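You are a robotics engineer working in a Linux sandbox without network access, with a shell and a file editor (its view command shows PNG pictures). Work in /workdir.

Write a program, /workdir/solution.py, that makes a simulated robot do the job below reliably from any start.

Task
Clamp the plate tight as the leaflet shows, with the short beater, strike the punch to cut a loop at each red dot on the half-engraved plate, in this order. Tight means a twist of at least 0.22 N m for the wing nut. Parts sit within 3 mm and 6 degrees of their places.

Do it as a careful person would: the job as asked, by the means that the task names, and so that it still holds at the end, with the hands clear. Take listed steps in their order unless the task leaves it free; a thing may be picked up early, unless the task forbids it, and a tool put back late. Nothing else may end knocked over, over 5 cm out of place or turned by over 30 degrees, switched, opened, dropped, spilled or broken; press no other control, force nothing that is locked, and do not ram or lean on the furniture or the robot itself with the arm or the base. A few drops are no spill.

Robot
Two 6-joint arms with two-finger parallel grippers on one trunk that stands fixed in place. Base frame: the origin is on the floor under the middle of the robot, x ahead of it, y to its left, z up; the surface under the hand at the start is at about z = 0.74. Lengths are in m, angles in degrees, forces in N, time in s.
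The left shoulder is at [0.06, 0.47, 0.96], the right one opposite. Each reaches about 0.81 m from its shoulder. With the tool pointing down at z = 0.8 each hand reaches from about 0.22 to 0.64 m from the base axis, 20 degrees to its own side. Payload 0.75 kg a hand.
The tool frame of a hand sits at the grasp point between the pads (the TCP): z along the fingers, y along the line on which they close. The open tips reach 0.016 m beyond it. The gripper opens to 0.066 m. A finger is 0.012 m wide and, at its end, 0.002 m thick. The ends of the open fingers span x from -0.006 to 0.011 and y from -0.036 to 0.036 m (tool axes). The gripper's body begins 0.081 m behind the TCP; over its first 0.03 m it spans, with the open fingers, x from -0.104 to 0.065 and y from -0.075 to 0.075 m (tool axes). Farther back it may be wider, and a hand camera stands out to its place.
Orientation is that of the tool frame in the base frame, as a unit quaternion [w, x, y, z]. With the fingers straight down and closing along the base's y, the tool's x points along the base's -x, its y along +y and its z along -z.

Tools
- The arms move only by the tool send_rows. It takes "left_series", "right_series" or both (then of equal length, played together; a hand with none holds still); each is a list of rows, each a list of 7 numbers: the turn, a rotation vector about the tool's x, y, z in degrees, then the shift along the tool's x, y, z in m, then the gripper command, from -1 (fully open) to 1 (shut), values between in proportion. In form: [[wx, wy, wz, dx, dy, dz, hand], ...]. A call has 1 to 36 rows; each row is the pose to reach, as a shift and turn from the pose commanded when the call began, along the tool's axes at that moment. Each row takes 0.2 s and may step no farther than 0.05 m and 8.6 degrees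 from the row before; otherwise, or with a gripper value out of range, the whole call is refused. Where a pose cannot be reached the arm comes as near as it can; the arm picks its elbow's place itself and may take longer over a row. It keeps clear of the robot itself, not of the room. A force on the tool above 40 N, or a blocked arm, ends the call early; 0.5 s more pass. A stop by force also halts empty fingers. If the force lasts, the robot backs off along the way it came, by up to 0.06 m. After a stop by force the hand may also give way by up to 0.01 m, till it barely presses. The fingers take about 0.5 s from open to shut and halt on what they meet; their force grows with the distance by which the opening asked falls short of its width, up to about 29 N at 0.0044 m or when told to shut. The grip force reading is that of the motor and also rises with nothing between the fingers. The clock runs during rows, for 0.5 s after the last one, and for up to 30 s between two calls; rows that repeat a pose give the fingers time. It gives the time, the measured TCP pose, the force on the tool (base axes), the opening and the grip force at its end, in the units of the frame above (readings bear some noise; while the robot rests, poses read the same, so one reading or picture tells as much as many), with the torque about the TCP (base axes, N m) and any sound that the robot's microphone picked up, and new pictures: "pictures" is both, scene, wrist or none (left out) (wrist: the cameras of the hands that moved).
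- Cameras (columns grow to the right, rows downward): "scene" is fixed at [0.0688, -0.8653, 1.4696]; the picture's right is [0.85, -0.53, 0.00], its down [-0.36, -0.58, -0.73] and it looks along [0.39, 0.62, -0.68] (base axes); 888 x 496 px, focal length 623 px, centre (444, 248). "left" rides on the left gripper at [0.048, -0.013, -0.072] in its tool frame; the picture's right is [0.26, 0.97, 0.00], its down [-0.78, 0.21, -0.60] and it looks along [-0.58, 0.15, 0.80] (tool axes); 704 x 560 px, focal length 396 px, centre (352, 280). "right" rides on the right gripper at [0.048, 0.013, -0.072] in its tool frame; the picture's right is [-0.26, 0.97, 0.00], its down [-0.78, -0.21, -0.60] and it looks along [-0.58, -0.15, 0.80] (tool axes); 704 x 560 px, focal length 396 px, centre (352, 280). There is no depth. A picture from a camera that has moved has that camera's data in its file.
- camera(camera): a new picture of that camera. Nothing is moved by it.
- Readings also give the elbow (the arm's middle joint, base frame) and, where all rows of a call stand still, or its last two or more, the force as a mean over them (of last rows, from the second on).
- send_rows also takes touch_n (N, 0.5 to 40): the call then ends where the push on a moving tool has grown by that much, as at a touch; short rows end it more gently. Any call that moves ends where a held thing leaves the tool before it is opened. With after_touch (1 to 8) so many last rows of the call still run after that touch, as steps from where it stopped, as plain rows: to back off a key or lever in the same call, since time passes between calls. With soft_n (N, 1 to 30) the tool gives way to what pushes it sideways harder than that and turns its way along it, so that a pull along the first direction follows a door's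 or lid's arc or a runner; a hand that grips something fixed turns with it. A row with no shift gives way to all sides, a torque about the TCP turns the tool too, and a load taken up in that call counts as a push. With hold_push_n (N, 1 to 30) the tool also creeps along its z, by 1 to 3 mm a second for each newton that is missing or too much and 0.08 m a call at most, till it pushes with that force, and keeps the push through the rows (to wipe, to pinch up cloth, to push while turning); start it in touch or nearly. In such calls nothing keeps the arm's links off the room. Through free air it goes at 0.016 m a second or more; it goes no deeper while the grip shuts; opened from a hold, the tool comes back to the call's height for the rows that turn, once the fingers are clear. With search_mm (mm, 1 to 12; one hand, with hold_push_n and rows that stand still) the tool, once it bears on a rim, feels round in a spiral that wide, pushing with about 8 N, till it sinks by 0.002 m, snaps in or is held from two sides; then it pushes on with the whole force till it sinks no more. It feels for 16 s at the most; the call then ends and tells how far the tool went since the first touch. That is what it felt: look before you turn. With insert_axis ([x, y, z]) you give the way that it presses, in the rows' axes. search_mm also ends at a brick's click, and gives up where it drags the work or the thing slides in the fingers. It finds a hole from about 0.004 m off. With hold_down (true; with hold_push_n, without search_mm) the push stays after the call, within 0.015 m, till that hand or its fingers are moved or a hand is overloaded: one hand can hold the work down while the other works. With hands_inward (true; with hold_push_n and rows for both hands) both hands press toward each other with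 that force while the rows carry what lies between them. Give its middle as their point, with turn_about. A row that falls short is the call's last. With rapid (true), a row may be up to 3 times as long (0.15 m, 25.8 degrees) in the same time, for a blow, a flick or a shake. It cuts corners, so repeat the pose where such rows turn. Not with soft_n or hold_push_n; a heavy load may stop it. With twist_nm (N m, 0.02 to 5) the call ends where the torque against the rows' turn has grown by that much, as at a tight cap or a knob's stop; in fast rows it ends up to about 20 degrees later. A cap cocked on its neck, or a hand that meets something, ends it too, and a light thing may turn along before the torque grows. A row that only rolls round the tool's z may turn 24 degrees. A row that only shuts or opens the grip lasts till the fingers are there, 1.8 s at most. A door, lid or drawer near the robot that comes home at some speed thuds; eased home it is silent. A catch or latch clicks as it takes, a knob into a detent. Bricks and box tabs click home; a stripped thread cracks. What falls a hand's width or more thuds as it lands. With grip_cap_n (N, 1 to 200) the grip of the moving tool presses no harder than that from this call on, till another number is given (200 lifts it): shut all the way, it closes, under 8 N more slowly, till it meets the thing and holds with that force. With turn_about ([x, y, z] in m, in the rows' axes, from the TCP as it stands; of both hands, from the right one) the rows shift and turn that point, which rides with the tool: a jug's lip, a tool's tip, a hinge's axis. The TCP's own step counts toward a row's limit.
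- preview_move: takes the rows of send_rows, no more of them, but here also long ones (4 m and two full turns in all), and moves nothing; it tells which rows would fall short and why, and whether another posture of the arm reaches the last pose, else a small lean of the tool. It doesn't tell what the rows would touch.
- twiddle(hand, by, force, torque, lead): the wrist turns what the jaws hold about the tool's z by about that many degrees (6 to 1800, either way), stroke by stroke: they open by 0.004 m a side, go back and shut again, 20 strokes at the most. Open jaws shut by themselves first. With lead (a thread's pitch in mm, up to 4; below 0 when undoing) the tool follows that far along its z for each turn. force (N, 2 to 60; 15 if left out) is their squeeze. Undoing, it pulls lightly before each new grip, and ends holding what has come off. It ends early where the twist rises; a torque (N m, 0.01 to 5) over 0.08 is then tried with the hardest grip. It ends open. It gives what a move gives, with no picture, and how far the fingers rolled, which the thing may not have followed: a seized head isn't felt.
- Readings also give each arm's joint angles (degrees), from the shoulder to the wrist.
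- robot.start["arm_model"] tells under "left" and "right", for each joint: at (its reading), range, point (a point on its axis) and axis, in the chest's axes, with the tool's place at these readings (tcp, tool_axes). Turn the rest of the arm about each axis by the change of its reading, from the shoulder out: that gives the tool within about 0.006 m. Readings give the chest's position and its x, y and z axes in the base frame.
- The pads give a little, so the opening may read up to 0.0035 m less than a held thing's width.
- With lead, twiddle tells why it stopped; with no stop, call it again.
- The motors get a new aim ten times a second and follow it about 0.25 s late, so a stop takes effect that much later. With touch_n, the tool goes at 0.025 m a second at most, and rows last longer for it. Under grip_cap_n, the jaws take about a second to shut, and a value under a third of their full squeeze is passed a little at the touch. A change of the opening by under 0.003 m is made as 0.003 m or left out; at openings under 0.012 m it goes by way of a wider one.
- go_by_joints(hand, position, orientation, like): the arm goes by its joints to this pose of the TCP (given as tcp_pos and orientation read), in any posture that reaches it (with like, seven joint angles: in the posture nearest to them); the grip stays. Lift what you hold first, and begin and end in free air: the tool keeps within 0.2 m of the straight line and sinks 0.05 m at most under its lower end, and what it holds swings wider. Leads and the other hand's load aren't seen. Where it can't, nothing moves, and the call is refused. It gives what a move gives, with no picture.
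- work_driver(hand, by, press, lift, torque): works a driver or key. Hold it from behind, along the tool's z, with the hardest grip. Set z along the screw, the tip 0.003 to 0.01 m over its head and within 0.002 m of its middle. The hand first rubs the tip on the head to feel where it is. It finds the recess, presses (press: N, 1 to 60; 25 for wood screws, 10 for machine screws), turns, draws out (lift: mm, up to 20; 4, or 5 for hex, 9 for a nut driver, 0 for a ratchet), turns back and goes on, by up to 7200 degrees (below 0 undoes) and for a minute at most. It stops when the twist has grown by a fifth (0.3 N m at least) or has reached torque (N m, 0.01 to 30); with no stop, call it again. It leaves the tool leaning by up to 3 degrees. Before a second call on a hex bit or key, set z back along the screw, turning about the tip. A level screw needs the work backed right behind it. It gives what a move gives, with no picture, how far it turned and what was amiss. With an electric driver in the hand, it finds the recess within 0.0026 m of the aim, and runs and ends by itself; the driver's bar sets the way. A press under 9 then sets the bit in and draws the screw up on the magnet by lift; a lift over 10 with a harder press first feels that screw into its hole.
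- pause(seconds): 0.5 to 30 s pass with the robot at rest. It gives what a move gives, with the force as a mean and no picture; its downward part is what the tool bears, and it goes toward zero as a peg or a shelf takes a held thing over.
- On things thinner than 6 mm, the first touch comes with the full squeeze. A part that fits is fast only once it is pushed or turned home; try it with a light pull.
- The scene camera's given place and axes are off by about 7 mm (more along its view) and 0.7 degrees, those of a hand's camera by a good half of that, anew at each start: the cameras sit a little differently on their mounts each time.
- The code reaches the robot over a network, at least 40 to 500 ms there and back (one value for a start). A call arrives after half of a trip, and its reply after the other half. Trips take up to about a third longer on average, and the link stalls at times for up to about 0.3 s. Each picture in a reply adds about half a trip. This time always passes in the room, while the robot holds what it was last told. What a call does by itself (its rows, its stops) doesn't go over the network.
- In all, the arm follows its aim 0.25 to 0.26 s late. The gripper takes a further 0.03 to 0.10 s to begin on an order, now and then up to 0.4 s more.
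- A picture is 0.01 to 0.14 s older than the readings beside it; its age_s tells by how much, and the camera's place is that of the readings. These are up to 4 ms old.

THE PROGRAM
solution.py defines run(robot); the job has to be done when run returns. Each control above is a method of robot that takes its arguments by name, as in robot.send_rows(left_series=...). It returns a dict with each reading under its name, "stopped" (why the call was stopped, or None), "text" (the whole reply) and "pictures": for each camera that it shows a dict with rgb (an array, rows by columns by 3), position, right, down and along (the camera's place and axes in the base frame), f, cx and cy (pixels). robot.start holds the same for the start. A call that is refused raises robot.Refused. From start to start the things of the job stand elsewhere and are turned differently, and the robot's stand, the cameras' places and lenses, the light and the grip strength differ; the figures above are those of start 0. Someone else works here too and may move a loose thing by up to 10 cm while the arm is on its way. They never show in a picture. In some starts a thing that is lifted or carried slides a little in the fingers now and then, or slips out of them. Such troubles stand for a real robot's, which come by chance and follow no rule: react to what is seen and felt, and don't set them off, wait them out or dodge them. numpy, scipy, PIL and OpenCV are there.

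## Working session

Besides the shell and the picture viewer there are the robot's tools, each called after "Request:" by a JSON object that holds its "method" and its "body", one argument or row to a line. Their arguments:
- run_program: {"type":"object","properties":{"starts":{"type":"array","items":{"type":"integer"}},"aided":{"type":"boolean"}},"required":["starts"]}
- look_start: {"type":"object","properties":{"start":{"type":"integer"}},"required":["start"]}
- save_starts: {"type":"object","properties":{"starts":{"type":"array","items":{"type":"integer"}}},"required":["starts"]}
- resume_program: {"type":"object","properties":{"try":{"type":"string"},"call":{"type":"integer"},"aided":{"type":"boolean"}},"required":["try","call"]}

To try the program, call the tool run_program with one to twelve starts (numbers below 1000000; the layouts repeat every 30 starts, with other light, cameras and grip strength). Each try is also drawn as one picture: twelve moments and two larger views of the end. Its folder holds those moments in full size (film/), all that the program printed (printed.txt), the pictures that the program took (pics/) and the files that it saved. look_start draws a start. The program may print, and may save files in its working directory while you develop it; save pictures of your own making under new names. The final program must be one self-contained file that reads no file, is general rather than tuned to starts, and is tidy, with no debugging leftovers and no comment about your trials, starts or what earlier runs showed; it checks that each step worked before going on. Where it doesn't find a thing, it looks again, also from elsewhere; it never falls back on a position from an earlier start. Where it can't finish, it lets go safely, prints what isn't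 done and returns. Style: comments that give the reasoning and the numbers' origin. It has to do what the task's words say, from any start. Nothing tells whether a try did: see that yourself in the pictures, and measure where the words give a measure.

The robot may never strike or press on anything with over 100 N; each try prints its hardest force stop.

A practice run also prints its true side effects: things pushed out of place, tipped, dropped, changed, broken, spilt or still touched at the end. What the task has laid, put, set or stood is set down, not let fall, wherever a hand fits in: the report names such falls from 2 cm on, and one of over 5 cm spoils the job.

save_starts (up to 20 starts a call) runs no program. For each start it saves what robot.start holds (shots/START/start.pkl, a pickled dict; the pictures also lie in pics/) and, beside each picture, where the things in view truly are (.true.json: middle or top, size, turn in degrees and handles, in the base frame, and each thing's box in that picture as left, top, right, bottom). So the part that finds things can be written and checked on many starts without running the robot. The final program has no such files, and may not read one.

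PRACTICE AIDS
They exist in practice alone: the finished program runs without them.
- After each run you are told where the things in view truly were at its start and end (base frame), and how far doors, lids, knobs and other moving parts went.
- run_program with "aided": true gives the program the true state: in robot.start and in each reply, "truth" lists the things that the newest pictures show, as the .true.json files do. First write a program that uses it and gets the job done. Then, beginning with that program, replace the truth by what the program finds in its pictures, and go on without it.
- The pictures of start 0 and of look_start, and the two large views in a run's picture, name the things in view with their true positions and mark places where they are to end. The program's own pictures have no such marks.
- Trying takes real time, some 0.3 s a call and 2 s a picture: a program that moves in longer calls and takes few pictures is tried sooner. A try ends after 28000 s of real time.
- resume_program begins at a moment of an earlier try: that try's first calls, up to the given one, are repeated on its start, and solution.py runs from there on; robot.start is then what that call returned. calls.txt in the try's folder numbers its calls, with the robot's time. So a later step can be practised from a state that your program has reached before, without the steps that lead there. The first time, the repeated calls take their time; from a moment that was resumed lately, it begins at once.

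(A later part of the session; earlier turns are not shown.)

```bash
cd /workdir; cat tmp/fj.py; cat src/75_handle.py
```

```text
from rv import *
import sol,time
sol.LOG=lambda s: OUT.append(s); OUT=[]
def setup(r,last=False):
    shop=state(r,'last' if last else 'tight'); c=Chasing(shop)
    if last:
        sh=state(r,'tight'); c0=Chasing(sh); h,s=plan_strikes(sh,*c0.tools,c0.dots); h,s=plan_strikes(sh,*c0.tools,c0.dots,h)
        g=c.beater.grip; k=np.argmin(np.linalg.norm(untwist(inv(g)@KINDS['beater'].grips)*[20,20,20,1,1,1],axis=1)); s.grip=KINDS['beater'].grips[k]; s.end=ROUND[int(last)]
    else:
        h,s=plan_strikes(shop,*c.tools,c.dots)
        for m,t in zip((h,s),c.tools):
            a=shop.arms[m.side]; a.hold=Hold(shop,a,t,m.kind,m.grip); a.opening=m.kind.width; a.load=m.kind.mass
    c.holding,c.striking=h,s
    return shop,c
def at(c,k):
    h=c.holding; a=c.punch.arm; a.motors=ik(h.side,shift(c.dots[k])@h.end@h.grip)-a.offsets
    goal=shift(c.dots[k])@h.end; c.mind_punch(goal,shift(.02*EZ)@goal)
if __name__=='__main__':
  for r in sys.argv[1:]:
    shop,c=setup(r); s=c.striking
    print(r,'grip',pos(s.grip)*1e3,s.grip[:3,0],'strike q',ik(s.side,shift(c.dots[0]+PUNCH_LENGTH*EZ)@s.end@FACE@s.grip).round(),'hold q',ik('left',shift(c.dots[0])@c.holding.end@c.holding.grip).round())
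    for k in range(3):
        at(c,k); t=time.time(); c.aside(c.dots[k]); print('  ',OUT[-1],'%.1fs'%(time.time()-t),flush=True)


# ----------------------------------------------------------------------------------------------
# Taking and putting. The hand's camera sees both the part and its place, so what is corrected
# is the gap between the two, in which the arm's own errors cancel.
# ----------------------------------------------------------------------------------------------

def imagined(arm, tool, opening):
    """The view that a hand's camera would have from a tool pose; only its geometry is of use."""
    view = copy.copy(arm.view)
    view.tool, view.camera, view.opening = tool, tool @ arm.mount, opening
    return view


def lookout(shop, arm, thing, tool, terrain):
    """A posture a little back from and over a tool pose, with a good view of a thing."""
    best, best_score = None, -np.inf
    opening = arm.opening if arm.hold else MAX_OPENING
    skin = hand_skin(arm, opening)
    others, top = shop.solids(thing.middle, thing), apply(thing.pose, thing.shape.corners)[:, 2].max()
    # A hand that lies nearly level with its camera underneath has to bow to see the table.
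    for bow in (0, 25, 45):
        for back, up in itertools.product((0, 0.025, 0.05, 0.08), (0.02, 0.04, 0.07, 0.1, 0.13)):
            q = posture(arm.side, shift(up * EZ) @ tool @ shift(0, 0, -back) @ turn(1, bow), ik(arm.side, tool))
            T = fk(arm.side, q)
            # The hand stays above the thing's top, in case it has been moved under it.
            if terrain.gap(terrain.wide, T[None], skin)[0] > 4 * MM and apply(T, skin)[:, 2].min() > top + 3 * MM:
                view = imagined(arm, T, opening)
                points = apply(thing.pose, outline(view, thing.shape, thing.pose, 12)[0])
                score = (view.inside(view.project(points), 15) & ~view.hidden(points, others)).mean() - 2 * (back + up)
                if score > best_score:
                    best, best_score = q, score
        if best_score > 0.4:
            break
    if best is None:
        raise Failed(f"there is no room to look at the {thing.name}")
    return best


def refit(shop, views, thing, stray=6, reaches=(22, 14, 8, 5, 3, 3)):
    """Fits a thing that stands on a level top to new views of it."""
    spin = 0.01 if thing.round else stray
    lean = 3 if thing.name == "punch" else 0.5  # it has that much play in its stand
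    return fit_shape(views, thing.shape, thing.pose, freedom([stray, stray, 1.5], [lean, lean, spin]),
                     reaches, shop.solids(thing.middle, thing))


class Hold:
    """A thing in a hand. `grip` is the tool's pose in the thing's frame."""

    def __init__(self, shop, arm, thing, kind, grip):
        self.shop, self.arm, self.thing, self.kind, self.grip = shop, arm, thing, kind, grip
        self.skin = np.concatenate([cover(solid, 8 * MM) for solid in thing.shape.solids])
        self.origin, self.taken = thing.pose, arm.tool      # where it was taken, and the hand's pose then
        self.settled = grip                     # the grip since the thing was last seen to shift

    @property
    def pose(self):
        return self.arm.tool @ inv(self.grip)

    @property
    def load(self):
        """Points of the thing in the tool's frame."""
        return apply(inv(self.grip), self.skin)

    @property
    def pivoted(self):
        """Whether the thing has turned so far between the pads that the plan for it may not hold."""
        return angle_between(self.grip[:3, 2], (inv(self.origin) @ self.taken)[:3, 2]) > 12

    @property
    def firm(self):
        """Whether the thing still keeps the fingers apart; the pads give by up to 3.5 mm."""
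        return self.arm.opening > self.kind.width * 0.6 - 2 * MM

    def check(self):
        if not self.firm:
            raise Lost(f"the {self.thing.name} is not in the hand")

    def lift(self, height):
        arm = self.arm
        arm.hold = self
        dbg("width", arm.opening)
        self.check()
        arm.load = self.kind.mass
        arm.rise(height, 0.01)
        dbg("lifted", self.thing, gravity_torque(arm.side, arm.q, arm.load)[1], gravity_torque(arm.side, arm.q, 0)[1], (arm.motors - arm.command_q)[1:3], arm.force)
        self.check()
        return self

    def measure(self, view, pivots=(4, 8, 12, 17, 22)):
        """Sees how the thing sits in the fingers: it can slide along the pads and pivot between them.

        Every picture shows it from the same side, so the fits start from the same grip; one after
        the other they would creep along the line of sight.
        """
        self.check()
        if self.thing.name == "plate":          # the short arc of its rim that shows fits any pivot
            pivots = ()
        starts = itertools.chain(
            [view.tool @ inv(self.settled), view.tool @ inv(self.grip)],
            (view.tool @ turn(1, sign * a) @ inv(self.grip) for a in pivots for sign in (-1, 1)),
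            (shift(-slide * MM * EZ) @ view.tool @ inv(self.grip) for slide in (5, 10)))
        # The fit turns the thing about its own origin, so the pivot between the pads is moved there.
        A = np.eye(6)
        A[:3, 3:] = np.cross(np.eye(3), pos(view.tool - view.tool @ inv(self.grip))).T
        prior, fits = A.T @ freedom(*self.kind.play, view.tool) @ A, []
        others = self.shop.solids(pos(self.pose))
        for start in starts:
            fits.append(fit_shape([view], self.kind.held_shape, start, prior, (24, 16, 10, 6, 4, 3, 3), others))
            if fits[-1].match > 0.7:
                break
        # Only a clearly better fit is believed over the one that stays near the last grip.
        fit = max(fits, key=lambda fit: fit.match + 0.15 * (fit is fits[0]))
        if fit.match > 0.45:
            self.grip = inv(fit.pose) @ view.tool
            if fit is not fits[0]:
                self.settled = self.grip
        return fit

    def carry(self, pose):
        """Takes the thing to a pose in free air."""
        goal = posture(self.arm.side, pose @ self.grip, self.arm.q, pos(inv(self.grip)))
        self.shop.travel(self.arm, goal)
        self.check()

    def line_up(self, pose, height, tolerance=0.6 * MM):
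        return self.arm.line_up(pose @ self.grip, height, pos(inv(self.grip)), tolerance)

    def above(self, pose):
        """How far the thing is over a pose, where the fingers hold it."""
        return self.arm.tool[2, 3] - (pose @ self.grip)[2, 3]

    def release(self, rise=0.04):
        arm = self.arm
        self.thing.pose = self.pose
        arm.load = 0.0
        arm.relax()
        arm.set_grip(self.kind.loose)
        arm.hold = None
        arm.rise(rise)


def hover(arm, tool, opening):
    """Brings a hand from near by to just over a tool pose, from straight above."""
    above, goal = shift(0.03 * EZ) @ tool, arm.dipped(posture(arm.side, tool, arm.q), -7 * MM)
    arm.open_to(opening)
    arm.follow(arm.line(arm.tool, above) + arm.line(above, fk(arm.side, goal)), 0.012)


def approach(shop, arm, thing, tool, opening, views=()):
    """Brings a hand just over a tool pose at a thing, after a last look at it. Gives that pose as it
    has to be now, or None if the thing is so far off that the plan is upset."""
    terrain = shop.terrain()
    arm.open_to(MAX_OPENING)
    shop.travel(arm, lookout(shop, arm, thing, tool, terrain), terrain)
    view = arm.look()
    fit = refit(shop, [view, *views], thing)
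    dbg("take", thing, view, fit)
    if fit.match < 0.45:
        raise Moved(thing)
    change, thing.pose = fit.pose @ inv(thing.pose), fit.pose
    if np.linalg.norm(pos(change @ tool) - pos(tool)) > 7 * MM or abs(heading(change[:3, 0])) > 8:
        return None
    hover(arm, change @ tool, opening)
    return change @ tool


def come_down(arm, thing, tool, gap):
    """Brings the fingers round a thing and shuts them; `gap` is the room that they have below."""
    feel = gap < 3 * MM
    for attempt in range(3):
        arm.descend(arm.line_up(tool, 7 * MM, tolerance=1.2 * MM), (gap + 2 * MM) * feel)
        dbg("at", untwist(arm.tool @ inv(tool))[3:] * 57, (pos(arm.tool) - pos(tool)) * 1e3, gap * 1e3)
        if np.linalg.norm(pos(arm.tool) - pos(tool) + EZ * gap * feel) < (3 + attempt) * MM:
            # Fingers that bear hard on the table drag the hand aside as they shut, which trips the force stop.
            if arm.force[2] > 12:
                arm.relax()
            return arm.set_grip(0)
    raise Lost(f"the fingers do not get round the {thing.name}")


def take(shop, thing, move, lift=0.03, views=()):
    """Takes a thing as planned. If it does not lie as the plan had it, this gives None."""
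    arm, kind = shop.arms[move.side], move.kind
    thing.pose = move.start
    tool = approach(shop, arm, thing, move.start @ move.grip, kind.wide, views)
    if tool is None:
        return None
    # Where the fingers' ends have to be just over the ground, they feel for it.
    ground = shop.terrain(thing)
    gap = ground.gap(ground.tight, tool[None], finger_points(kind.width))[0]
    if gap < -3 * MM:                           # the last look has moved them onto a neighbour
        return None
    come_down(arm, thing, tool, gap)
    return Hold(shop, arm, thing, kind, inv(thing.pose) @ arm.tool).lift(lift)


def take_again(hold, seat):
    """Takes a thing out of its place just as it was put there, where no other grip may have room."""
    shop, arm = hold.shop, hold.arm
    hold.grip = hold.settled = inv(hold.origin) @ hold.taken
    arm.open_to(hold.kind.loose)
    shop.travel(arm, posture(arm.side, shift(0.05 * EZ) @ seat @ hold.grip, arm.q))
    hover(arm, seat @ hold.grip, hold.kind.loose)
    come_down(arm, hold.thing, seat @ hold.grip, 3 * MM)
    hold.lift(0.03)


def rake(shop, thing, sweep):
    """Sweeps a part along the table with the fingers; it may turn or tumble on the way."""
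    arm = shop.arms[sweep.side]
    tool = approach(shop, arm, thing, sweep.tool, RAKE_OPENING)
    if tool is not None:
        arm.descend(arm.line_up(tool, 7 * MM, tolerance=1.5 * MM))
        dbg("hooked", (pos(arm.tool) - pos(tool)) * 1e3, arm.force, arm.look())
        arm.ease(arm.line(tool, shift(sweep.way) @ tool, 0.01), 0.005)
        dbg("raked", (pos(arm.tool) - pos(tool) - sweep.way) * 1e3, arm.force, arm.look())
        arm.rise(0.04)
        thing.pose = shift(sweep.move) @ thing.pose
        shop.find_again(thing)


def set_down(hold, pose, settle=np.eye(4)):
    """Puts a thing down on a level top; `settle` is how it will move once it is let go."""
    arm, thing = hold.arm, hold.thing
    hold.carry(shift(0.02 * EZ) @ pose)
    if hold.kind.exact:
        view = arm.look()
        fit = hold.measure(view)
        dbg("held", hold.thing, view, fit)
    arm.descend(hold.line_up(pose, 8 * MM, 3 * MM), 2.5 * MM)
    dbg("down", hold.above(pose) * 1e3)
    hold.release()
    thing.pose = shift((pos(thing.pose) - pos(pose)) * [1, 1, 0]) @ settle @ pose
    if hold.kind is not KINDS[thing.name]:      # it may have landed any way round
        hold.shop.find_again(thing)


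def put_back(hold):
    """Puts a thing down with the hand as it took it, however it may have turned in the fingers since."""
    pose = hold.taken @ inv(hold.grip)
    low, ground = (apply(T, hold.thing.shape.corners)[:, 2].min() for T in (pose, hold.origin))
    set_down(hold, shift(max(ground - low, 0) * EZ) @ pose)


def align(hold, goal, entry):
    """Brings a thing just over its place (block frame) by sight. Gives that place as this arm sees it,
    and the posture in which the thing enters it."""
    shop, arm, thing = hold.shop, hold.arm, hold.thing
    site, spread = shop.block, inv(freedom([2.5] * 3, [0.5] * 3))
    hold.carry(shift((entry + 0.03) * EZ) @ site @ goal)
    for k in range(4):
        view = arm.look()
        held = hold.measure(view)
        if hold.pivoted and np.isinf(pose_costs(arm.side, site @ goal @ hold.grip, Terrain(shop.standing(), 0),
                                                (hold.kind.width,), hold.kind.mass)):
            dbg("PIVOTED", thing, view, held)
            raise Lost(f"the {thing.name} has turned in the fingers")
        others = shop.solids(hold.pose[:3, 3], thing, block=False) + [(s, hold.pose) for s in thing.shape.solids]
        fit = fit_shape([view], BLOCK_CLOSE, site, inv(spread), (12, 8, 5, 3, 3), others)
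        if fit.match > 0.45:
            site, spread = fit.pose, inv(fit.information)
        spread = spread + inv(freedom([0.4] * 3, [0.1] * 3))
        before = arm.q
        landing = hold.line_up(shift(max(entry - MM, 0) * EZ) @ site @ goal, (7 if entry else 11) * MM)
        dbg("align", thing, view, held, fit, pos(inv(shop.block) @ site) * 1e3, pos(inv(hold.grip)) * 1e3)
        if k and abs(arm.q - before).max() < 0.6:
            break
    return site @ goal, landing


def press_to(hold, seat, depth):
    """Pushes a thing down till it is no more than `depth` over its seat, feeling round if it catches."""
    arm, radius = hold.arm, 1.5 * MM
    for _ in range(8):
        before = hold.above(seat)
        dbg("press", before * 1e3, depth * 1e3, hold.arm.force, (pos(hold.pose) - pos(seat))[:2] * 1e3)
        if before < depth or radius > 5 * MM:
            break
        arm.stir(radius)
        sunk = before - hold.above(seat)
        if sunk < 0.2 * MM:
            radius += MM
        elif hold.above(seat) > depth:          # it is on its way in, and the push is kept up
            arm.ease([arm.dipped(arm.aim, sunk + 0.5 * MM)], 0.003)
    return hold.above(seat) < depth


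def insert(hold, goal, entry):
    """Puts a thing into its place; `entry` is the height over that at which it could catch on a rim.
    Gives the place as this arm sees it."""
    arm = hold.arm
    # What the camera judges worst is how far away the thing is, so later tries are made nearer and farther.
    for farther in np.array([0, 0, 1.5, -1.5, 3, -3]) * MM:
        ahead = inv(hold.shop.block)[:3, :3] @ unit(pos(hold.pose - arm.tool @ arm.mount) * [1, 1, 0])
        seat, landing = align(hold, shift(farther * ahead) @ goal, entry)
        # 5 mm of overtravel press with 5 to 15 N, depending on the arm's reach.
        arm.descend(landing, np.clip(entry, 2.5 * MM, 5 * MM))
        entered = not entry or press_to(hold, seat, max(entry - 2.8 * MM, 2.2 * MM))
        # A nut slides the last bit by itself; more pushing would only cock it in the fingers.
        enough = (4.2 if hold.thing.name == "nut" else 1.2) * MM
        while entry and entered and hold.above(seat) > enough:
            before = hold.above(seat)
            down = min(before + 3 * MM, 8 * MM)
            arm.drive(arm.q, arm.line(arm.tool, shift(0, 0, -down) @ arm.tool, 0.004), 0.003)
            entered = press_to(hold, seat, max(before - 2 * MM, 2.8 * MM, enough))
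            if before < 3.5 * MM:
                break
        if entered:
            dbg("seat", hold.above(seat) * 1e3, arm.force)
            hold.release()
            return seat
        arm.rise(entry + 0.01 - hold.above(seat), 0.006)
        hold.settled = hold.grip
        if hold.pivoted:
            break                               # a new grip is better
    raise Lost(f"the {hold.thing.name} does not go into its place")


# What else a strap or a nut can do on its stud: swing round, or sit cocked on the tip.
ON_A_STUD = [*turn(2, [20, -20, 40, -40, 60, -60, 90]),
             *(shift(6 * MM * EZ) @ turn(axis, a) for a in (15, -15, 30, -30) for axis in (0, 1))]


def inspect(shop, arm, thing, play, near=True):
    """Sees how a thing sits on the block, by fitting both to the same views; gives its pose there.

    `play`: mm by which its place lets it stray sideways; `near`: whether the hand is over it already.
    """
    terrain = shop.terrain()
    if near and terrain.gap(terrain.wide, arm.tool[None], finger_points(arm.opening, MAX_OPENING))[0] < 3 * MM:
        arm.rise(0.02)                          # the fingers might strike a stud as they open
    arm.open_to(MAX_OPENING)
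    pose, seen = thing.pose, 0
    prior = freedom([play, play, 3], [3, 3, 0.01 if thing.round else 5])
    for swing in [None] * near + [0, 60, -60]:
        for view in [arm.look()] if swing is None else shop.peek(arm, thing.middle, 0.2, swing, 10):
            site = fit_shape([view], BLOCK_CLOSE, shop.block, freedom([2] * 3, [0.4] * 3), (10, 7, 5, 3, 3),
                             shop.solids(thing.middle, block=False))
            error = site.pose @ inv(shop.block) if site.match > 0.4 else np.eye(4)
            fits = []
            for guess in [np.eye(4)] + ON_A_STUD * (thing.name in ("strap", "nut") and not seen):
                fits.append(fit_shape([view], thing.shape, error @ pose @ guess, prior, (14, 9, 6, 4, 3, 3),
                                      shop.solids(thing.middle, thing)))
                if fits[-1].match > 0.65:
                    break
            fit = max(fits, key=lambda fit: fit.match + 0.1 * (fit is fits[0]))
            spread = np.sqrt(np.diag(inv(fit.information)))
            dbg("inspect", thing, view, fit, site, spread * ([1e3] * 3 + [57] * 3))
            if fit.match > 0.45:
                pose, prior, seen = inv(error) @ fit.pose, fit.information, seen + 1
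                if spread[:3].max() < 1.1 * MM and spread[5] < np.radians(2):
                    thing.pose = pose
                    return inv(shop.block) @ pose
    if seen < 2:
        raise Lost(f"the {thing.name} is not seen in its place")
    thing.pose = pose
    return inv(shop.block) @ pose
```

```bash
cd /workdir; cat src/20_shapes.py src/30_vision.py
```

```text
# ----------------------------------------------------------------------------------------------
# Shapes. Each thing is a few convex solids; they give its outline in a picture, what it hides
# and what a hand must keep clear of. Sizes are in mm, measured with the hand cameras.
# ----------------------------------------------------------------------------------------------

class Solid:
    def __init__(self, corners, contrast=None):
        """`contrast`: how it differs from its surroundings in (lightness, redness, yellowness)."""
        hull = ConvexHull(np.asarray(corners, float) * MM)
        self.corners = hull.points[np.sort(hull.vertices)]
        self.planes = hull.equations[np.unique(hull.equations.round(5), axis=0, return_index=True)[1]]
        self.contrast = contrast

    def depth(self, points):
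        """Distance outside the solid (too small near its edges, which is the safe side)."""
        return (points @ self.planes[:, :3].T + self.planes[:, 3]).max(-1)

    def roof(self, T, x, y):
        """Height of the solid's top over these places when it stands at T; zero beside it."""
        n = self.planes[:, :3] @ T[:3, :3].T
        n[abs(n[:, 2]) < 1e-6, 2] = 1e-6
        z = (n @ pos(T) - self.planes[:, 3] - x[..., None] * n[:, 0] - y[..., None] * n[:, 1]) / n[:, 2]
        top = z[..., n[:, 2] > 0].min(-1)
        return np.where(top >= z[..., n[:, 2] < 0].max(-1), top, 0)

    def hides(self, eye, points, margin):
        """Whether the solid, grown by a margin, lies between the eye and each point."""
        start = self.planes[:, :3] @ eye + self.planes[:, 3] - margin
        slope = (points - eye) @ self.planes[:, :3].T
        t = -start / np.where(abs(slope) < 1e-9, 1e-9, slope)
        enters = np.where(slope < -1e-9, t, 0).max(1)
        leaves = np.where(slope >= -1e-9, t, 1).min(1)
        return enters < np.minimum(leaves, 1)


def circle(radius, z, at=(0, 0), n=48):
    a = np.arange(n) * 2 * np.pi / n
    return np.c_[at[0] + radius * np.cos(a), at[1] + radius * np.sin(a), np.full(n, z)]


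def lathe(profile, at=(0, 0), n=48):
    """Corners of a round solid from (radius, height) pairs."""
    return np.concatenate([circle(r, z, at, n) for r, z in profile])


def box(x, y, z):
    return np.array([(a, b, c) for a in x for b in y for c in z], float)


class Rim:
    """A circular edge that is not on the outline: round a hole, or where two faces meet.

    `half` says where it shows, on the side "near" to the eye, "far" from it or "all" round;
    `facing` is the way (up 1, down -1) from which it can be seen at all.
    """

    def __init__(self, radius, z, half, contrast=None, at=(0, 0), facing=1):
        self.radius, self.half, self.contrast, self.facing = radius * MM, half, contrast, facing
        self.centre = np.array([at[0], at[1], z]) * MM


class Shape:
    def __init__(self, solids, rims=(), outlined=None, hollow=None, blur=1.2):
        """`outlined`: the solids whose outline is looked for; `hollow`: radius and floor of a hole;
        `blur`: pixels by which an edge may lie off the outline."""
        self.solids, self.rims, self.hollow, self.blur = list(solids), list(rims), hollow, blur
        self.outlined = self.solids if outlined is None else list(outlined)
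        self.corners = np.concatenate([s.corners for s in self.solids])
        self.middle = (self.corners.min(0) + self.corners.max(0)) / 2
        self.radius = np.linalg.norm(self.corners - self.middle, axis=1).max()

    def plain(self, blur):
        """The shape for views in which its colour is lost in shade or glare: any edge will do."""
        return Shape([Solid(solid.corners / MM) for solid in self.solids], blur=blur)


def cover(solid, step):
    """Points on a solid's surface, about `step` apart, its corners among them."""
    found = []
    for a, b, c in solid.corners[ConvexHull(solid.corners).simplices]:
        n = int(max(np.linalg.norm([a - b, b - c, c - a], axis=1)) / step * 1.5) + 1
        u, v = np.nonzero(np.add.outer(np.arange(n + 1), np.arange(n + 1)) <= n)
        found.append(a + np.outer(u / n, b - a) + np.outer(v / n, c - a))
    found = np.concatenate(found)
    return np.r_[solid.corners, found[np.unique(np.floor(found / step), axis=0, return_index=True)[1]]]


# Contrasts of the materials against the grey table and the brown block.
GOLD, BLUE, BROWN, PALE = (0.25, 0, 0.8), (0, -0.6, -0.6), (0, 1.5, 0), (1, 0, 0)
STEEL_ON_WOOD, TEAL = (0.15, -1.2, 0), (0, -1, 0)

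# The block's frame is at the middle of its top, with x towards the stud farthest from the robot.
BLOCK_HEIGHT, BLOCK_RADIUS = 30, 151.4
STUD_CIRCLE, STUD_HEIGHT, SOCKET_CIRCLE, SOCKET_HEIGHT, SCREW_CIRCLE = 108, 68.4, 135, 9.5, 125
STATIONS = (0, 120, -120)


def polar(radius, degrees):
    return radius * np.array([np.cos(np.radians(degrees)), np.sin(np.radians(degrees))])


def block_shape(stud_contrast):
    slab = Solid(lathe([(BLOCK_RADIUS, -BLOCK_HEIGHT), (BLOCK_RADIUS, -1)], n=72))
    seen = [Solid(lathe([(53.4, 0), (53.4, 4.7)], n=72), PALE)]
    dark = tuple(-np.array(PALE))
    rims = [Rim(BLOCK_RADIUS, -1, "far", BROWN), Rim(25.5, 5.3, "near", dark), Rim(25.5, 0, "far", dark)]
    for a in STATIONS:
        seen.append(Solid(lathe([(12.6, 0), (12.6, SOCKET_HEIGHT)], polar(SOCKET_CIRCLE, a)), (0.4, 0, 0.6)))
        seen.append(Solid(lathe([(3.85, 0), (3.85, STUD_HEIGHT - 1), (2.9, STUD_HEIGHT)],
                                polar(STUD_CIRCLE, a), 24), stud_contrast))
        rims.append(Rim(5.5, 0.5, "all", (0.5, -1, 0), polar(SCREW_CIRCLE, a + 60)))
    return Shape([slab] + seen, rims, outlined=seen)


BLOCK = block_shape(STEEL_ON_WOOD)
BLOCK_CLOSE = block_shape(None)                 # seen from low down, a stud has anything behind it


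def turned_shape(radius, height, chamfer):
    """A steel cylinder. Its colour is the table's, but the top's chamfer always shows."""
    profile = [(radius - chamfer, 0), (radius, chamfer), (radius, height - chamfer), (radius - chamfer, height)]
    return Shape([Solid(lathe(profile))],
                 [Rim(radius, height - chamfer, "near", PALE), Rim(radius, chamfer, "near", PALE, facing=-1)],
                 blur=1.9)


def beater_section(x, half_width, height, radius, inset=0):
    """Corners of a cut across the beater: a box with round edges."""
    return np.concatenate([circle(radius - inset, x, (y, z), 12)[:, [2, 0, 1]]
                           for y in (radius - half_width, half_width - radius) for z in (radius, height - radius)])


# Every part's frame is at the middle of its foot, with z up as it sits in the finished job.
ANVIL = turned_shape(25, 18, 1)
POST = turned_shape(9, 40, 1)
RING = Shape([Solid(lathe([(70.4, 0), (72, 1.6), (72, 16.4), (70.4, 18)], n=72), BROWN)],
             [Rim(54.5, 16.4, "near", (0, -1.5, 0)), Rim(54.5, 1.6, "far", (0, -1.5, 0))], hollow=(54.5, 0))
DOT_CIRCLE, DOT_ANGLES, PLATE_FLOOR = 52, (154, 180, 206), 9
DOTS = np.array([[*polar(DOT_CIRCLE, a), PLATE_FLOOR] for a in DOT_ANGLES]) * MM
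PLATE = Shape([Solid(lathe([(74, 0), (80, 8), (85.5, 26), (84, 28)], n=72))],
              [Rim(85.1, 26.4, "all", (0.7, 0, 0.6)), Rim(82.6, 26.4, "all", (-0.7, 0, -0.3))]
              + [Rim(3, PLATE_FLOOR, "all", (0, 1, -0.5), polar(DOT_CIRCLE, a)) for a in DOT_ANGLES],
              outlined=[], hollow=(77, PLATE_FLOOR))
STRAP = Shape([Solid(box((-34, 34), (-9, 9), (0, 12)), BLUE)],
              [Rim(4.5, 12, "all", (-1, 0, 0)), Rim(4.5, 0, "all", (-1, 0, 0), facing=-1)])
WING_OUTLINE = ((6.8, 2.5), (16.2, 6.4), (20.8, 14), (20.2, 21.7), (19.2, 24.2), (15.9, 25.5), (12, 24.6), (6.9, 11))
NUT = Shape([Solid(lathe([(9.7, 0), (7.8, 10.8)], n=32), GOLD)]
            + [Solid([(s * x, y, z) for x, z in WING_OUTLINE for y in (-2.3, 2.3)], GOLD) for s in (1, -1)])
BEATER = Shape([Solid(np.concatenate([beater_section(*s) for s in sections]), BROWN) for sections in (
    ((125, 27.3, 44.3, 10, 5.5), (123.3, 27.3, 44.3, 10, 1.7), (119, 27.3, 44.3, 10), (68, 26.5, 43.3, 10),
     (-64, 15.9, 31, 7.5)),
    ((-63, 15.9, 31, 7.5), (-122, 15.8, 28.5, 7.5), (-125, 15.8, 28.5, 7.5, 2)))], blur=2)
PUNCH = Shape([Solid(lathe([(1, 10), (3.7, 21), (4.7, 30), (5.45, 46), (6.7, 97)], n=24), TEAL),
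               Solid(lathe([(6.7, 97), (8.1, 113), (8.2, 117), (6.2, 119.3), (3, 120)], n=24)),
               Solid(lathe([(0.3, 0), (1, 10)], n=24))], blur=1.6)
STAND = Shape([Solid(lathe([(30, 0), (32, 2), (32, 40), (30, 42)]), (0, 0.6, 0.8))])
PUNCH_IN_STAND = 6 * MM                         # the floor of the stand's hole
LEAFLET = Shape([Solid([(x, y, z) for y in (-210, 210) for x, z in ((0, 0), (0, 8), (110, 265), (193, 0))], PALE)])

# The hand in tool axes. A finger is a wedge that thickens from its tip; it is given for a shut
# hand and moves out by half the opening. The slim one is what the hand's own camera sees of it.
PAD_X, MAX_OPENING = 2.8 * MM, 0.066
FINGER_END = np.array([7.8, 0, 16]) * MM        # the corner on the camera's side, which is the lower one
FINGER = Solid(np.concatenate([box((2.8 - w, 2.8 + w), y, (z,)) for w, y, z in (
    (5, (0, 2), 16), (11, (0, 10), 0), (24, (3.5, 26), -30), (31, (5, 38), -46), (24, (7, 40), -66))]))
SLIM_FINGER = Solid(np.r_[box((-2.0, 7.7), (0, 2.1), (16,)), box((-28.5, 34.2), (7.0,), (-60,)),
                          box((-18, 23.6), (33.3,), (-60,))], (-1, 0, 0))
FINGER_EDGES = (((16.3, 18.9, -25), (7.9, 2.5, 15)), ((6.7, 0.07, 16), (-1, -0.05, 15.7)),
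                ((-2.4, 0.05, 14.7), (-16.3, 3.8, -25)))
HAND_BODY = [Solid(box((-26, 22), (-88, 88), (-93, -64))),                        # rail
             Solid(np.r_[box((20, 66), (-25, 25), (-86, -72)), box((40, 62), (-22, 22), (-64,))]),  # camera
             Solid(np.r_[box((-126, -40), (-38, 38), (-130, -108)), box((-116, -96), (-38, 38), (-88,))]),
             Solid(box((-42, 32), (-36, 36), (-215, -92)))]                        # motor and wrist

# The robot's own deck and turrets (base frame), as near as it lets a hand come to them.
TRUNK = Shape([Solid(box((0, 175), (-700, 700), (700, 833)))]
              + [Solid(lathe([(112, 700), (112, 990)], at[:2] / MM, 24)) for at in SHOULDER.values()])


def both_fingers(opening):
    return [flip @ shift(0, opening / 2, 0) for flip in (np.eye(4), np.diag([1, -1, 1, 1.0]))]


def arm_shapes(side, q, opening):
    """Forearm, hand and fingers as (shape, pose) pairs."""
    frames = links(side, q)
    return ([(Shape([Solid(lathe([(45, 0), (45, 330)], n=8))]), frames[2]), (Shape(HAND_BODY), frames[5])]
            + [(Shape([FINGER]), frames[5] @ T) for T in both_fingers(opening)])


# ----------------------------------------------------------------------------------------------
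# Fitting shapes to pictures
# ----------------------------------------------------------------------------------------------

def features(colours):
    """Lightness, redness and yellowness as log ratios, so that the light's strength drops out."""
    c = np.log(colours + 10)
    return np.stack([c.mean(-1), c[..., 0] - c[..., 1], c[..., 1] - c[..., 2]], -1)


def sample(image, uv):
    """The image at pixel positions of any array shape."""
    flat = uv.reshape(-1, 2).astype(np.float32)
    rows = np.resize(flat, (len(flat) // 1000 + 1, 1000, 2))
    values = cv2.remap(image, rows[..., 0], rows[..., 1], cv2.INTER_LINEAR, borderMode=cv2.BORDER_REPLICATE)
    return values.reshape(rows.shape[0] * 1000, -1)[:len(flat)].reshape(uv.shape[:-1] + image.shape[2:])


class View:
    """A picture from a hand camera, with the arm's state when it was taken."""

    def __init__(self, arm, picture):
        self.arm, self.motors, self.opening = arm, arm.motors.copy(), arm.opening
        self.image = cv2.GaussianBlur(picture["rgb"].astype(np.float32), (0, 0), 0.6)
        light = features(self.image)[..., 0]
        self.grain = np.median(abs(light - cv2.GaussianBlur(light, (0, 0), 2))[light > np.median(light)])
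        self.f = picture["f"]
        self.centre = np.array([picture["cx"], picture["cy"]]) - 0.5     # pixels count from their middles
        self.locate()

    def locate(self):
        """Takes the camera's place from the arm's latest calibration."""
        self.tool = fk(self.arm.side, self.motors + self.arm.offsets)
        self.camera = self.tool @ self.arm.mount

    def project(self, points):
        v = (points - pos(self.camera)) @ self.camera[:3, :3]
        return v[..., :2] / np.maximum(v[..., 2:], 0.005) * self.f + self.centre

    def inside(self, uv, border=0.0):
        size = np.array(self.image.shape[1::-1])
        return ((uv > border) & (uv < size - 1 - border)).all(-1)

    def on_plane(self, uv, z):
        """Where the rays through these pixels meet the level plane at height z."""
        d = (np.asarray(uv, float) - self.centre) / self.f
        rays = np.concatenate([d, np.ones(d.shape[:-1] + (1,))], -1) @ self.camera[:3, :3].T
        return pos(self.camera) + rays * ((z - pos(self.camera)[2]) / np.minimum(rays[..., 2:], -1e-3))

    def fingers(self):
        return [(SLIM_FINGER, self.tool @ T) for T in both_fingers(self.opening)]

    def hidden(self, points, others=(), margin=1.5 * MM):
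        """Which points lie behind the camera's own fingers or behind other (solid, pose) pairs."""
        hidden = np.zeros(len(points), bool)
        for solid, T in self.fingers() + list(others):
            back = inv(T)
            hidden |= solid.hides(apply(back, pos(self.camera)[None])[0], apply(back, points), margin)
        return hidden

    def runs_across(self, uv, normals):
        """Whether the picture changes along the normals there, and not so much sideways."""
        spots = uv[:, None] + np.array([[-1], [0], [1]]) * normals[:, None]
        changes = [(features(sample(self.image, spots + way[:, None]))
                    - features(sample(self.image, spots - way[:, None]))) ** 2
                   for way in (1.5 * normals, 1.5 * normals[:, ::-1] * [1, -1])]
        return changes[0].sum((1, 2)) > 3 * changes[1].sum((1, 2))

    def find_edges(self, uv, normals, contrasts, reach):
        """Along each normal, the offset in pixels of the best edge within reach, and its strength."""
        t = np.arange(-reach - 2.5, reach + 2.51, 0.5)
        line = uv[:, None] + t[:, None] * normals[:, None]
        along = (normals[:, ::-1] * [1, -1])[:, None]
        profile = sum(sample(self.image, line + s * along) for s in (-1, 0, 1)) / 3
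        F = features(profile)
        step = (F[:, 1:-9] + F[:, 3:-7] - F[:, 7:-3] - F[:, 9:-1]) / 2
        # Where no contrast is known any step counts, less the gentle slope of a shadow round it.
        slope = (F[:, :-10] + F[:, 1:-9] - F[:, 3:-7] - F[:, 2:-8]
                 + F[:, 7:-3] + F[:, 8:-2] - F[:, 9:-1] - F[:, 10:]) / 2
        strength = np.where(contrasts.any(1)[:, None], (step * contrasts[:, None]).sum(-1),
                            np.linalg.norm((step - 0.5 * slope) * [1.5, 1.5, 1], axis=-1))
        t = t[5:-5]
        best = np.argmax(strength * (1 - 0.4 * (t / reach) ** 2), 1)
        k = np.arange(len(best))
        # The logarithm would pull an edge to its dark side, so the plain colours place it.
        window = profile[k[:, None], best[:, None] + np.arange(1, 10)]
        fall = np.einsum("nkc,nc->nk", window[:, :-1] - window[:, 1:], window[:, 0] - window[:, -1])
        fall = np.maximum(fall, 0) ** 2
        fine = fall @ (np.arange(8) - 3.5) * 0.5 / (fall.sum(1) + 1e-9)
        return t[best] + fine, strength[k, best]


def outline(view, shape, T, spacing=4.0):
    """Points on a shape's edges as a view sees it: in its own frame, with normals and contrasts."""
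    eye = apply(inv(T), pos(view.camera)[None])[0]
    found = []
    for solid in shape.outlined:
        uv = view.project(apply(T, solid.corners))
        a = cv2.convexHull(uv.astype(np.float32), returnPoints=False)[:, 0]
        b = np.roll(a, -1)
        length = np.linalg.norm(uv[b] - uv[a], axis=1)
        ends = np.cumsum(length)
        s = np.arange(0, ends[-1], max(spacing, ends[-1] / 150))
        k = np.searchsorted(ends, s, side="right")
        part = (1 - (ends[k] - s) / length[k])[:, None]
        points = solid.corners[a[k]] * (1 - part) + solid.corners[b[k]] * part
        normals = unit((uv[b] - uv[a])[k][:, ::-1] * [1, -1])
        normals *= np.sign(((uv[a[k]] - uv.mean(0)) * normals).sum(1))[:, None]
        keep = np.ones(len(points), bool)
        for other in shape.solids:
            if other is not solid:
                # Outlines of one material merge, so there the solid behind counts too.
                merge = other.contrast == solid.contrast
                keep &= ~other.hides(eye, eye + (points - eye) * (2 if merge else 0.99), 0.2 * MM)
        found.append((points[keep], normals[keep], solid.contrast))
    for rim in shape.rims:
        if (eye - rim.centre)[2] * rim.facing <= 0:
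            continue
        pixels = 2 * np.pi * rim.radius * view.f / np.linalg.norm(eye - rim.centre)
        out = circle(1, 0, n=int(np.clip(pixels / spacing, 12, 200)))
        points = rim.centre + rim.radius * out
        toward = (unit(eye - points) * out).sum(1)
        keep = {"near": toward > 0.03, "far": toward < -0.03, "all": toward > -2}[rim.half]
        for solid in shape.solids:
            if solid.depth(rim.centre) > MM or rim.radius > 0.1:
                keep &= ~solid.hides(eye, eye + (points - eye) * 0.98, 0.2 * MM)
        uv = view.project(apply(T, points))
        normals = unit((np.roll(uv, 1, 0) - np.roll(uv, -1, 0))[:, ::-1] * [1, -1])
        normals *= np.sign(((view.project(apply(T, points + 1e-4 * out)) - uv) * normals).sum(1))[:, None]
        found.append((points[keep], normals[keep], rim.contrast))
    return (np.concatenate([p for p, _, _ in found]), np.concatenate([n for _, n, _ in found]),
            np.concatenate([np.tile(c or (0, 0, 0), (len(p), 1)) for p, _, c in found]))


class Fit:
    """A fitted pose; `match` is the share of the `count` expected edge points that were found."""

    def __init__(self, pose, match, count, information):
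        self.pose, self.match, self.count, self.information = pose, match, count, information


def freedom(shifts, turns, axes=np.eye(4)):
    """How far a fit may stray from its guess (mm, degrees, along some axes), as an information matrix."""
    A = np.kron(np.eye(2), axes[:3, :3])
    return A @ np.diag(np.r_[np.array(shifts) * MM, np.radians(turns)] ** -2.0) @ A.T


def fit_shape(views, shape, guess, prior, reaches=(12, 8, 5, 3, 3), others=(), start=None):
    """Moves a shape from a guessed pose till its outline lies on the edges in the views."""
    T = (guess if start is None else start).copy()
    match, count, H = 0.0, 0, prior
    for reach in reaches:
        pairs, count = [], 0
        for view in views:
            points, normals, contrasts = outline(view, shape, T)
            uv = view.project(apply(T, points))
            seen = view.inside(uv, 4)
            seen[seen] = ~view.hidden(apply(T, points[seen]), others)
            if seen.sum() >= 4:
                offsets, strength = view.find_edges(uv[seen], normals[seen], contrasts[seen], reach)
                # Bare steel on the grey table gives the faintest edges; grain stays under this.
                edge = strength > np.where(contrasts[seen].any(1), 0.12, np.clip(14 * view.grain, 0.06, 0.12))
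                target = uv[seen] + offsets[:, None] * normals[seen]
                edge &= contrasts[seen].any(1) | view.runs_across(target, normals[seen])
                pairs.append((view, points[seen][edge], normals[seen][edge], target[edge]))
                count += seen.sum()
        if not pairs:
            return Fit(T, 0.0, 0, prior)
        for _ in range(4):
            residual, slopes = [], []
            for view, points, normals, target in pairs:
                P = apply(T, points)
                v = (P - pos(view.camera)) @ view.camera[:3, :3]
                g = np.c_[normals, -(normals * v[:, :2]).sum(1) / v[:, 2]] * (view.f / v[:, 2:])
                g = g @ view.camera[:3, :3].T
                residual.append(((view.project(P) - target) * normals).sum(1))
                slopes.append(np.c_[g, np.cross(P - pos(T), g)])
            residual, slopes = np.concatenate(residual), np.concatenate(slopes)
            # Neighbouring points share their errors, so they count with three times their scatter.
            scatter = max(0.5, reach / 5)
            weight = 1 / (1 + (residual / scatter) ** 2) / (3 * scatter) ** 2
            H = slopes.T * weight @ slopes + prior
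            strayed = np.r_[pos(T) - pos(guess), untwist(T @ inv(guess))[3:]]
            step = -np.linalg.solve(H, slopes.T * weight @ residual + prior @ strayed)
            T = about(pos(T), twist(step)) @ T
        match = (abs(residual) < shape.blur).sum() / count
    return Fit(T, match, count, H)


class Chart:
    """A level plane as a grid, onto which views are laid so that searches are in metres."""

    def __init__(self, low, high, z, cell):
        x, y = (np.arange(a, b, cell) for a, b in zip(low, high))
        self.points = np.stack(np.broadcast_arrays(x[:, None], y[None], z), -1)
        self.cell = cell

    def lay(self, view, others=()):
        """The view's features on the grid, and where the grid is in sight."""
        uv = view.project(self.points)
        clear = np.ones(view.image.shape[:2], np.float32)
        for k, (solid, T) in enumerate(view.fingers() + list(others)):
            corners = apply(T, solid.corners)
            if ((corners - pos(view.camera)) @ view.camera[:3, 2]).min() > 0 or k < 2:
                hull = cv2.convexHull(np.clip(view.project(corners), -3000, 3000).astype(np.int32))
                cv2.fillConvexPoly(clear, hull, 0)
                cv2.polylines(clear, [hull], True, 0, 13 if k < 2 else 5)
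        return features(sample(view.image, uv)), (sample(clear, uv) > 0.99) & view.inside(uv, 2)

    def band(self, values, seen, inner, outer):
        """Mean of the values seen between two radii (mm) round each cell, and the share seen."""
        n = int(outer * MM / self.cell) + 1
        r = np.hypot(*np.mgrid[-n:n + 1, -n:n + 1]) * self.cell / MM
        kernel = ((r >= inner) & (r <= outer)).astype(np.float32)
        total, share = (cv2.filter2D(a.astype(np.float32), -1, kernel / kernel.sum(),
                                     borderType=cv2.BORDER_CONSTANT) for a in (values * seen, seen))
        return total / np.maximum(share, 0.05), share

    def peak(self, score):
        return self.points[np.unravel_index(np.argmax(score), score.shape)]
```

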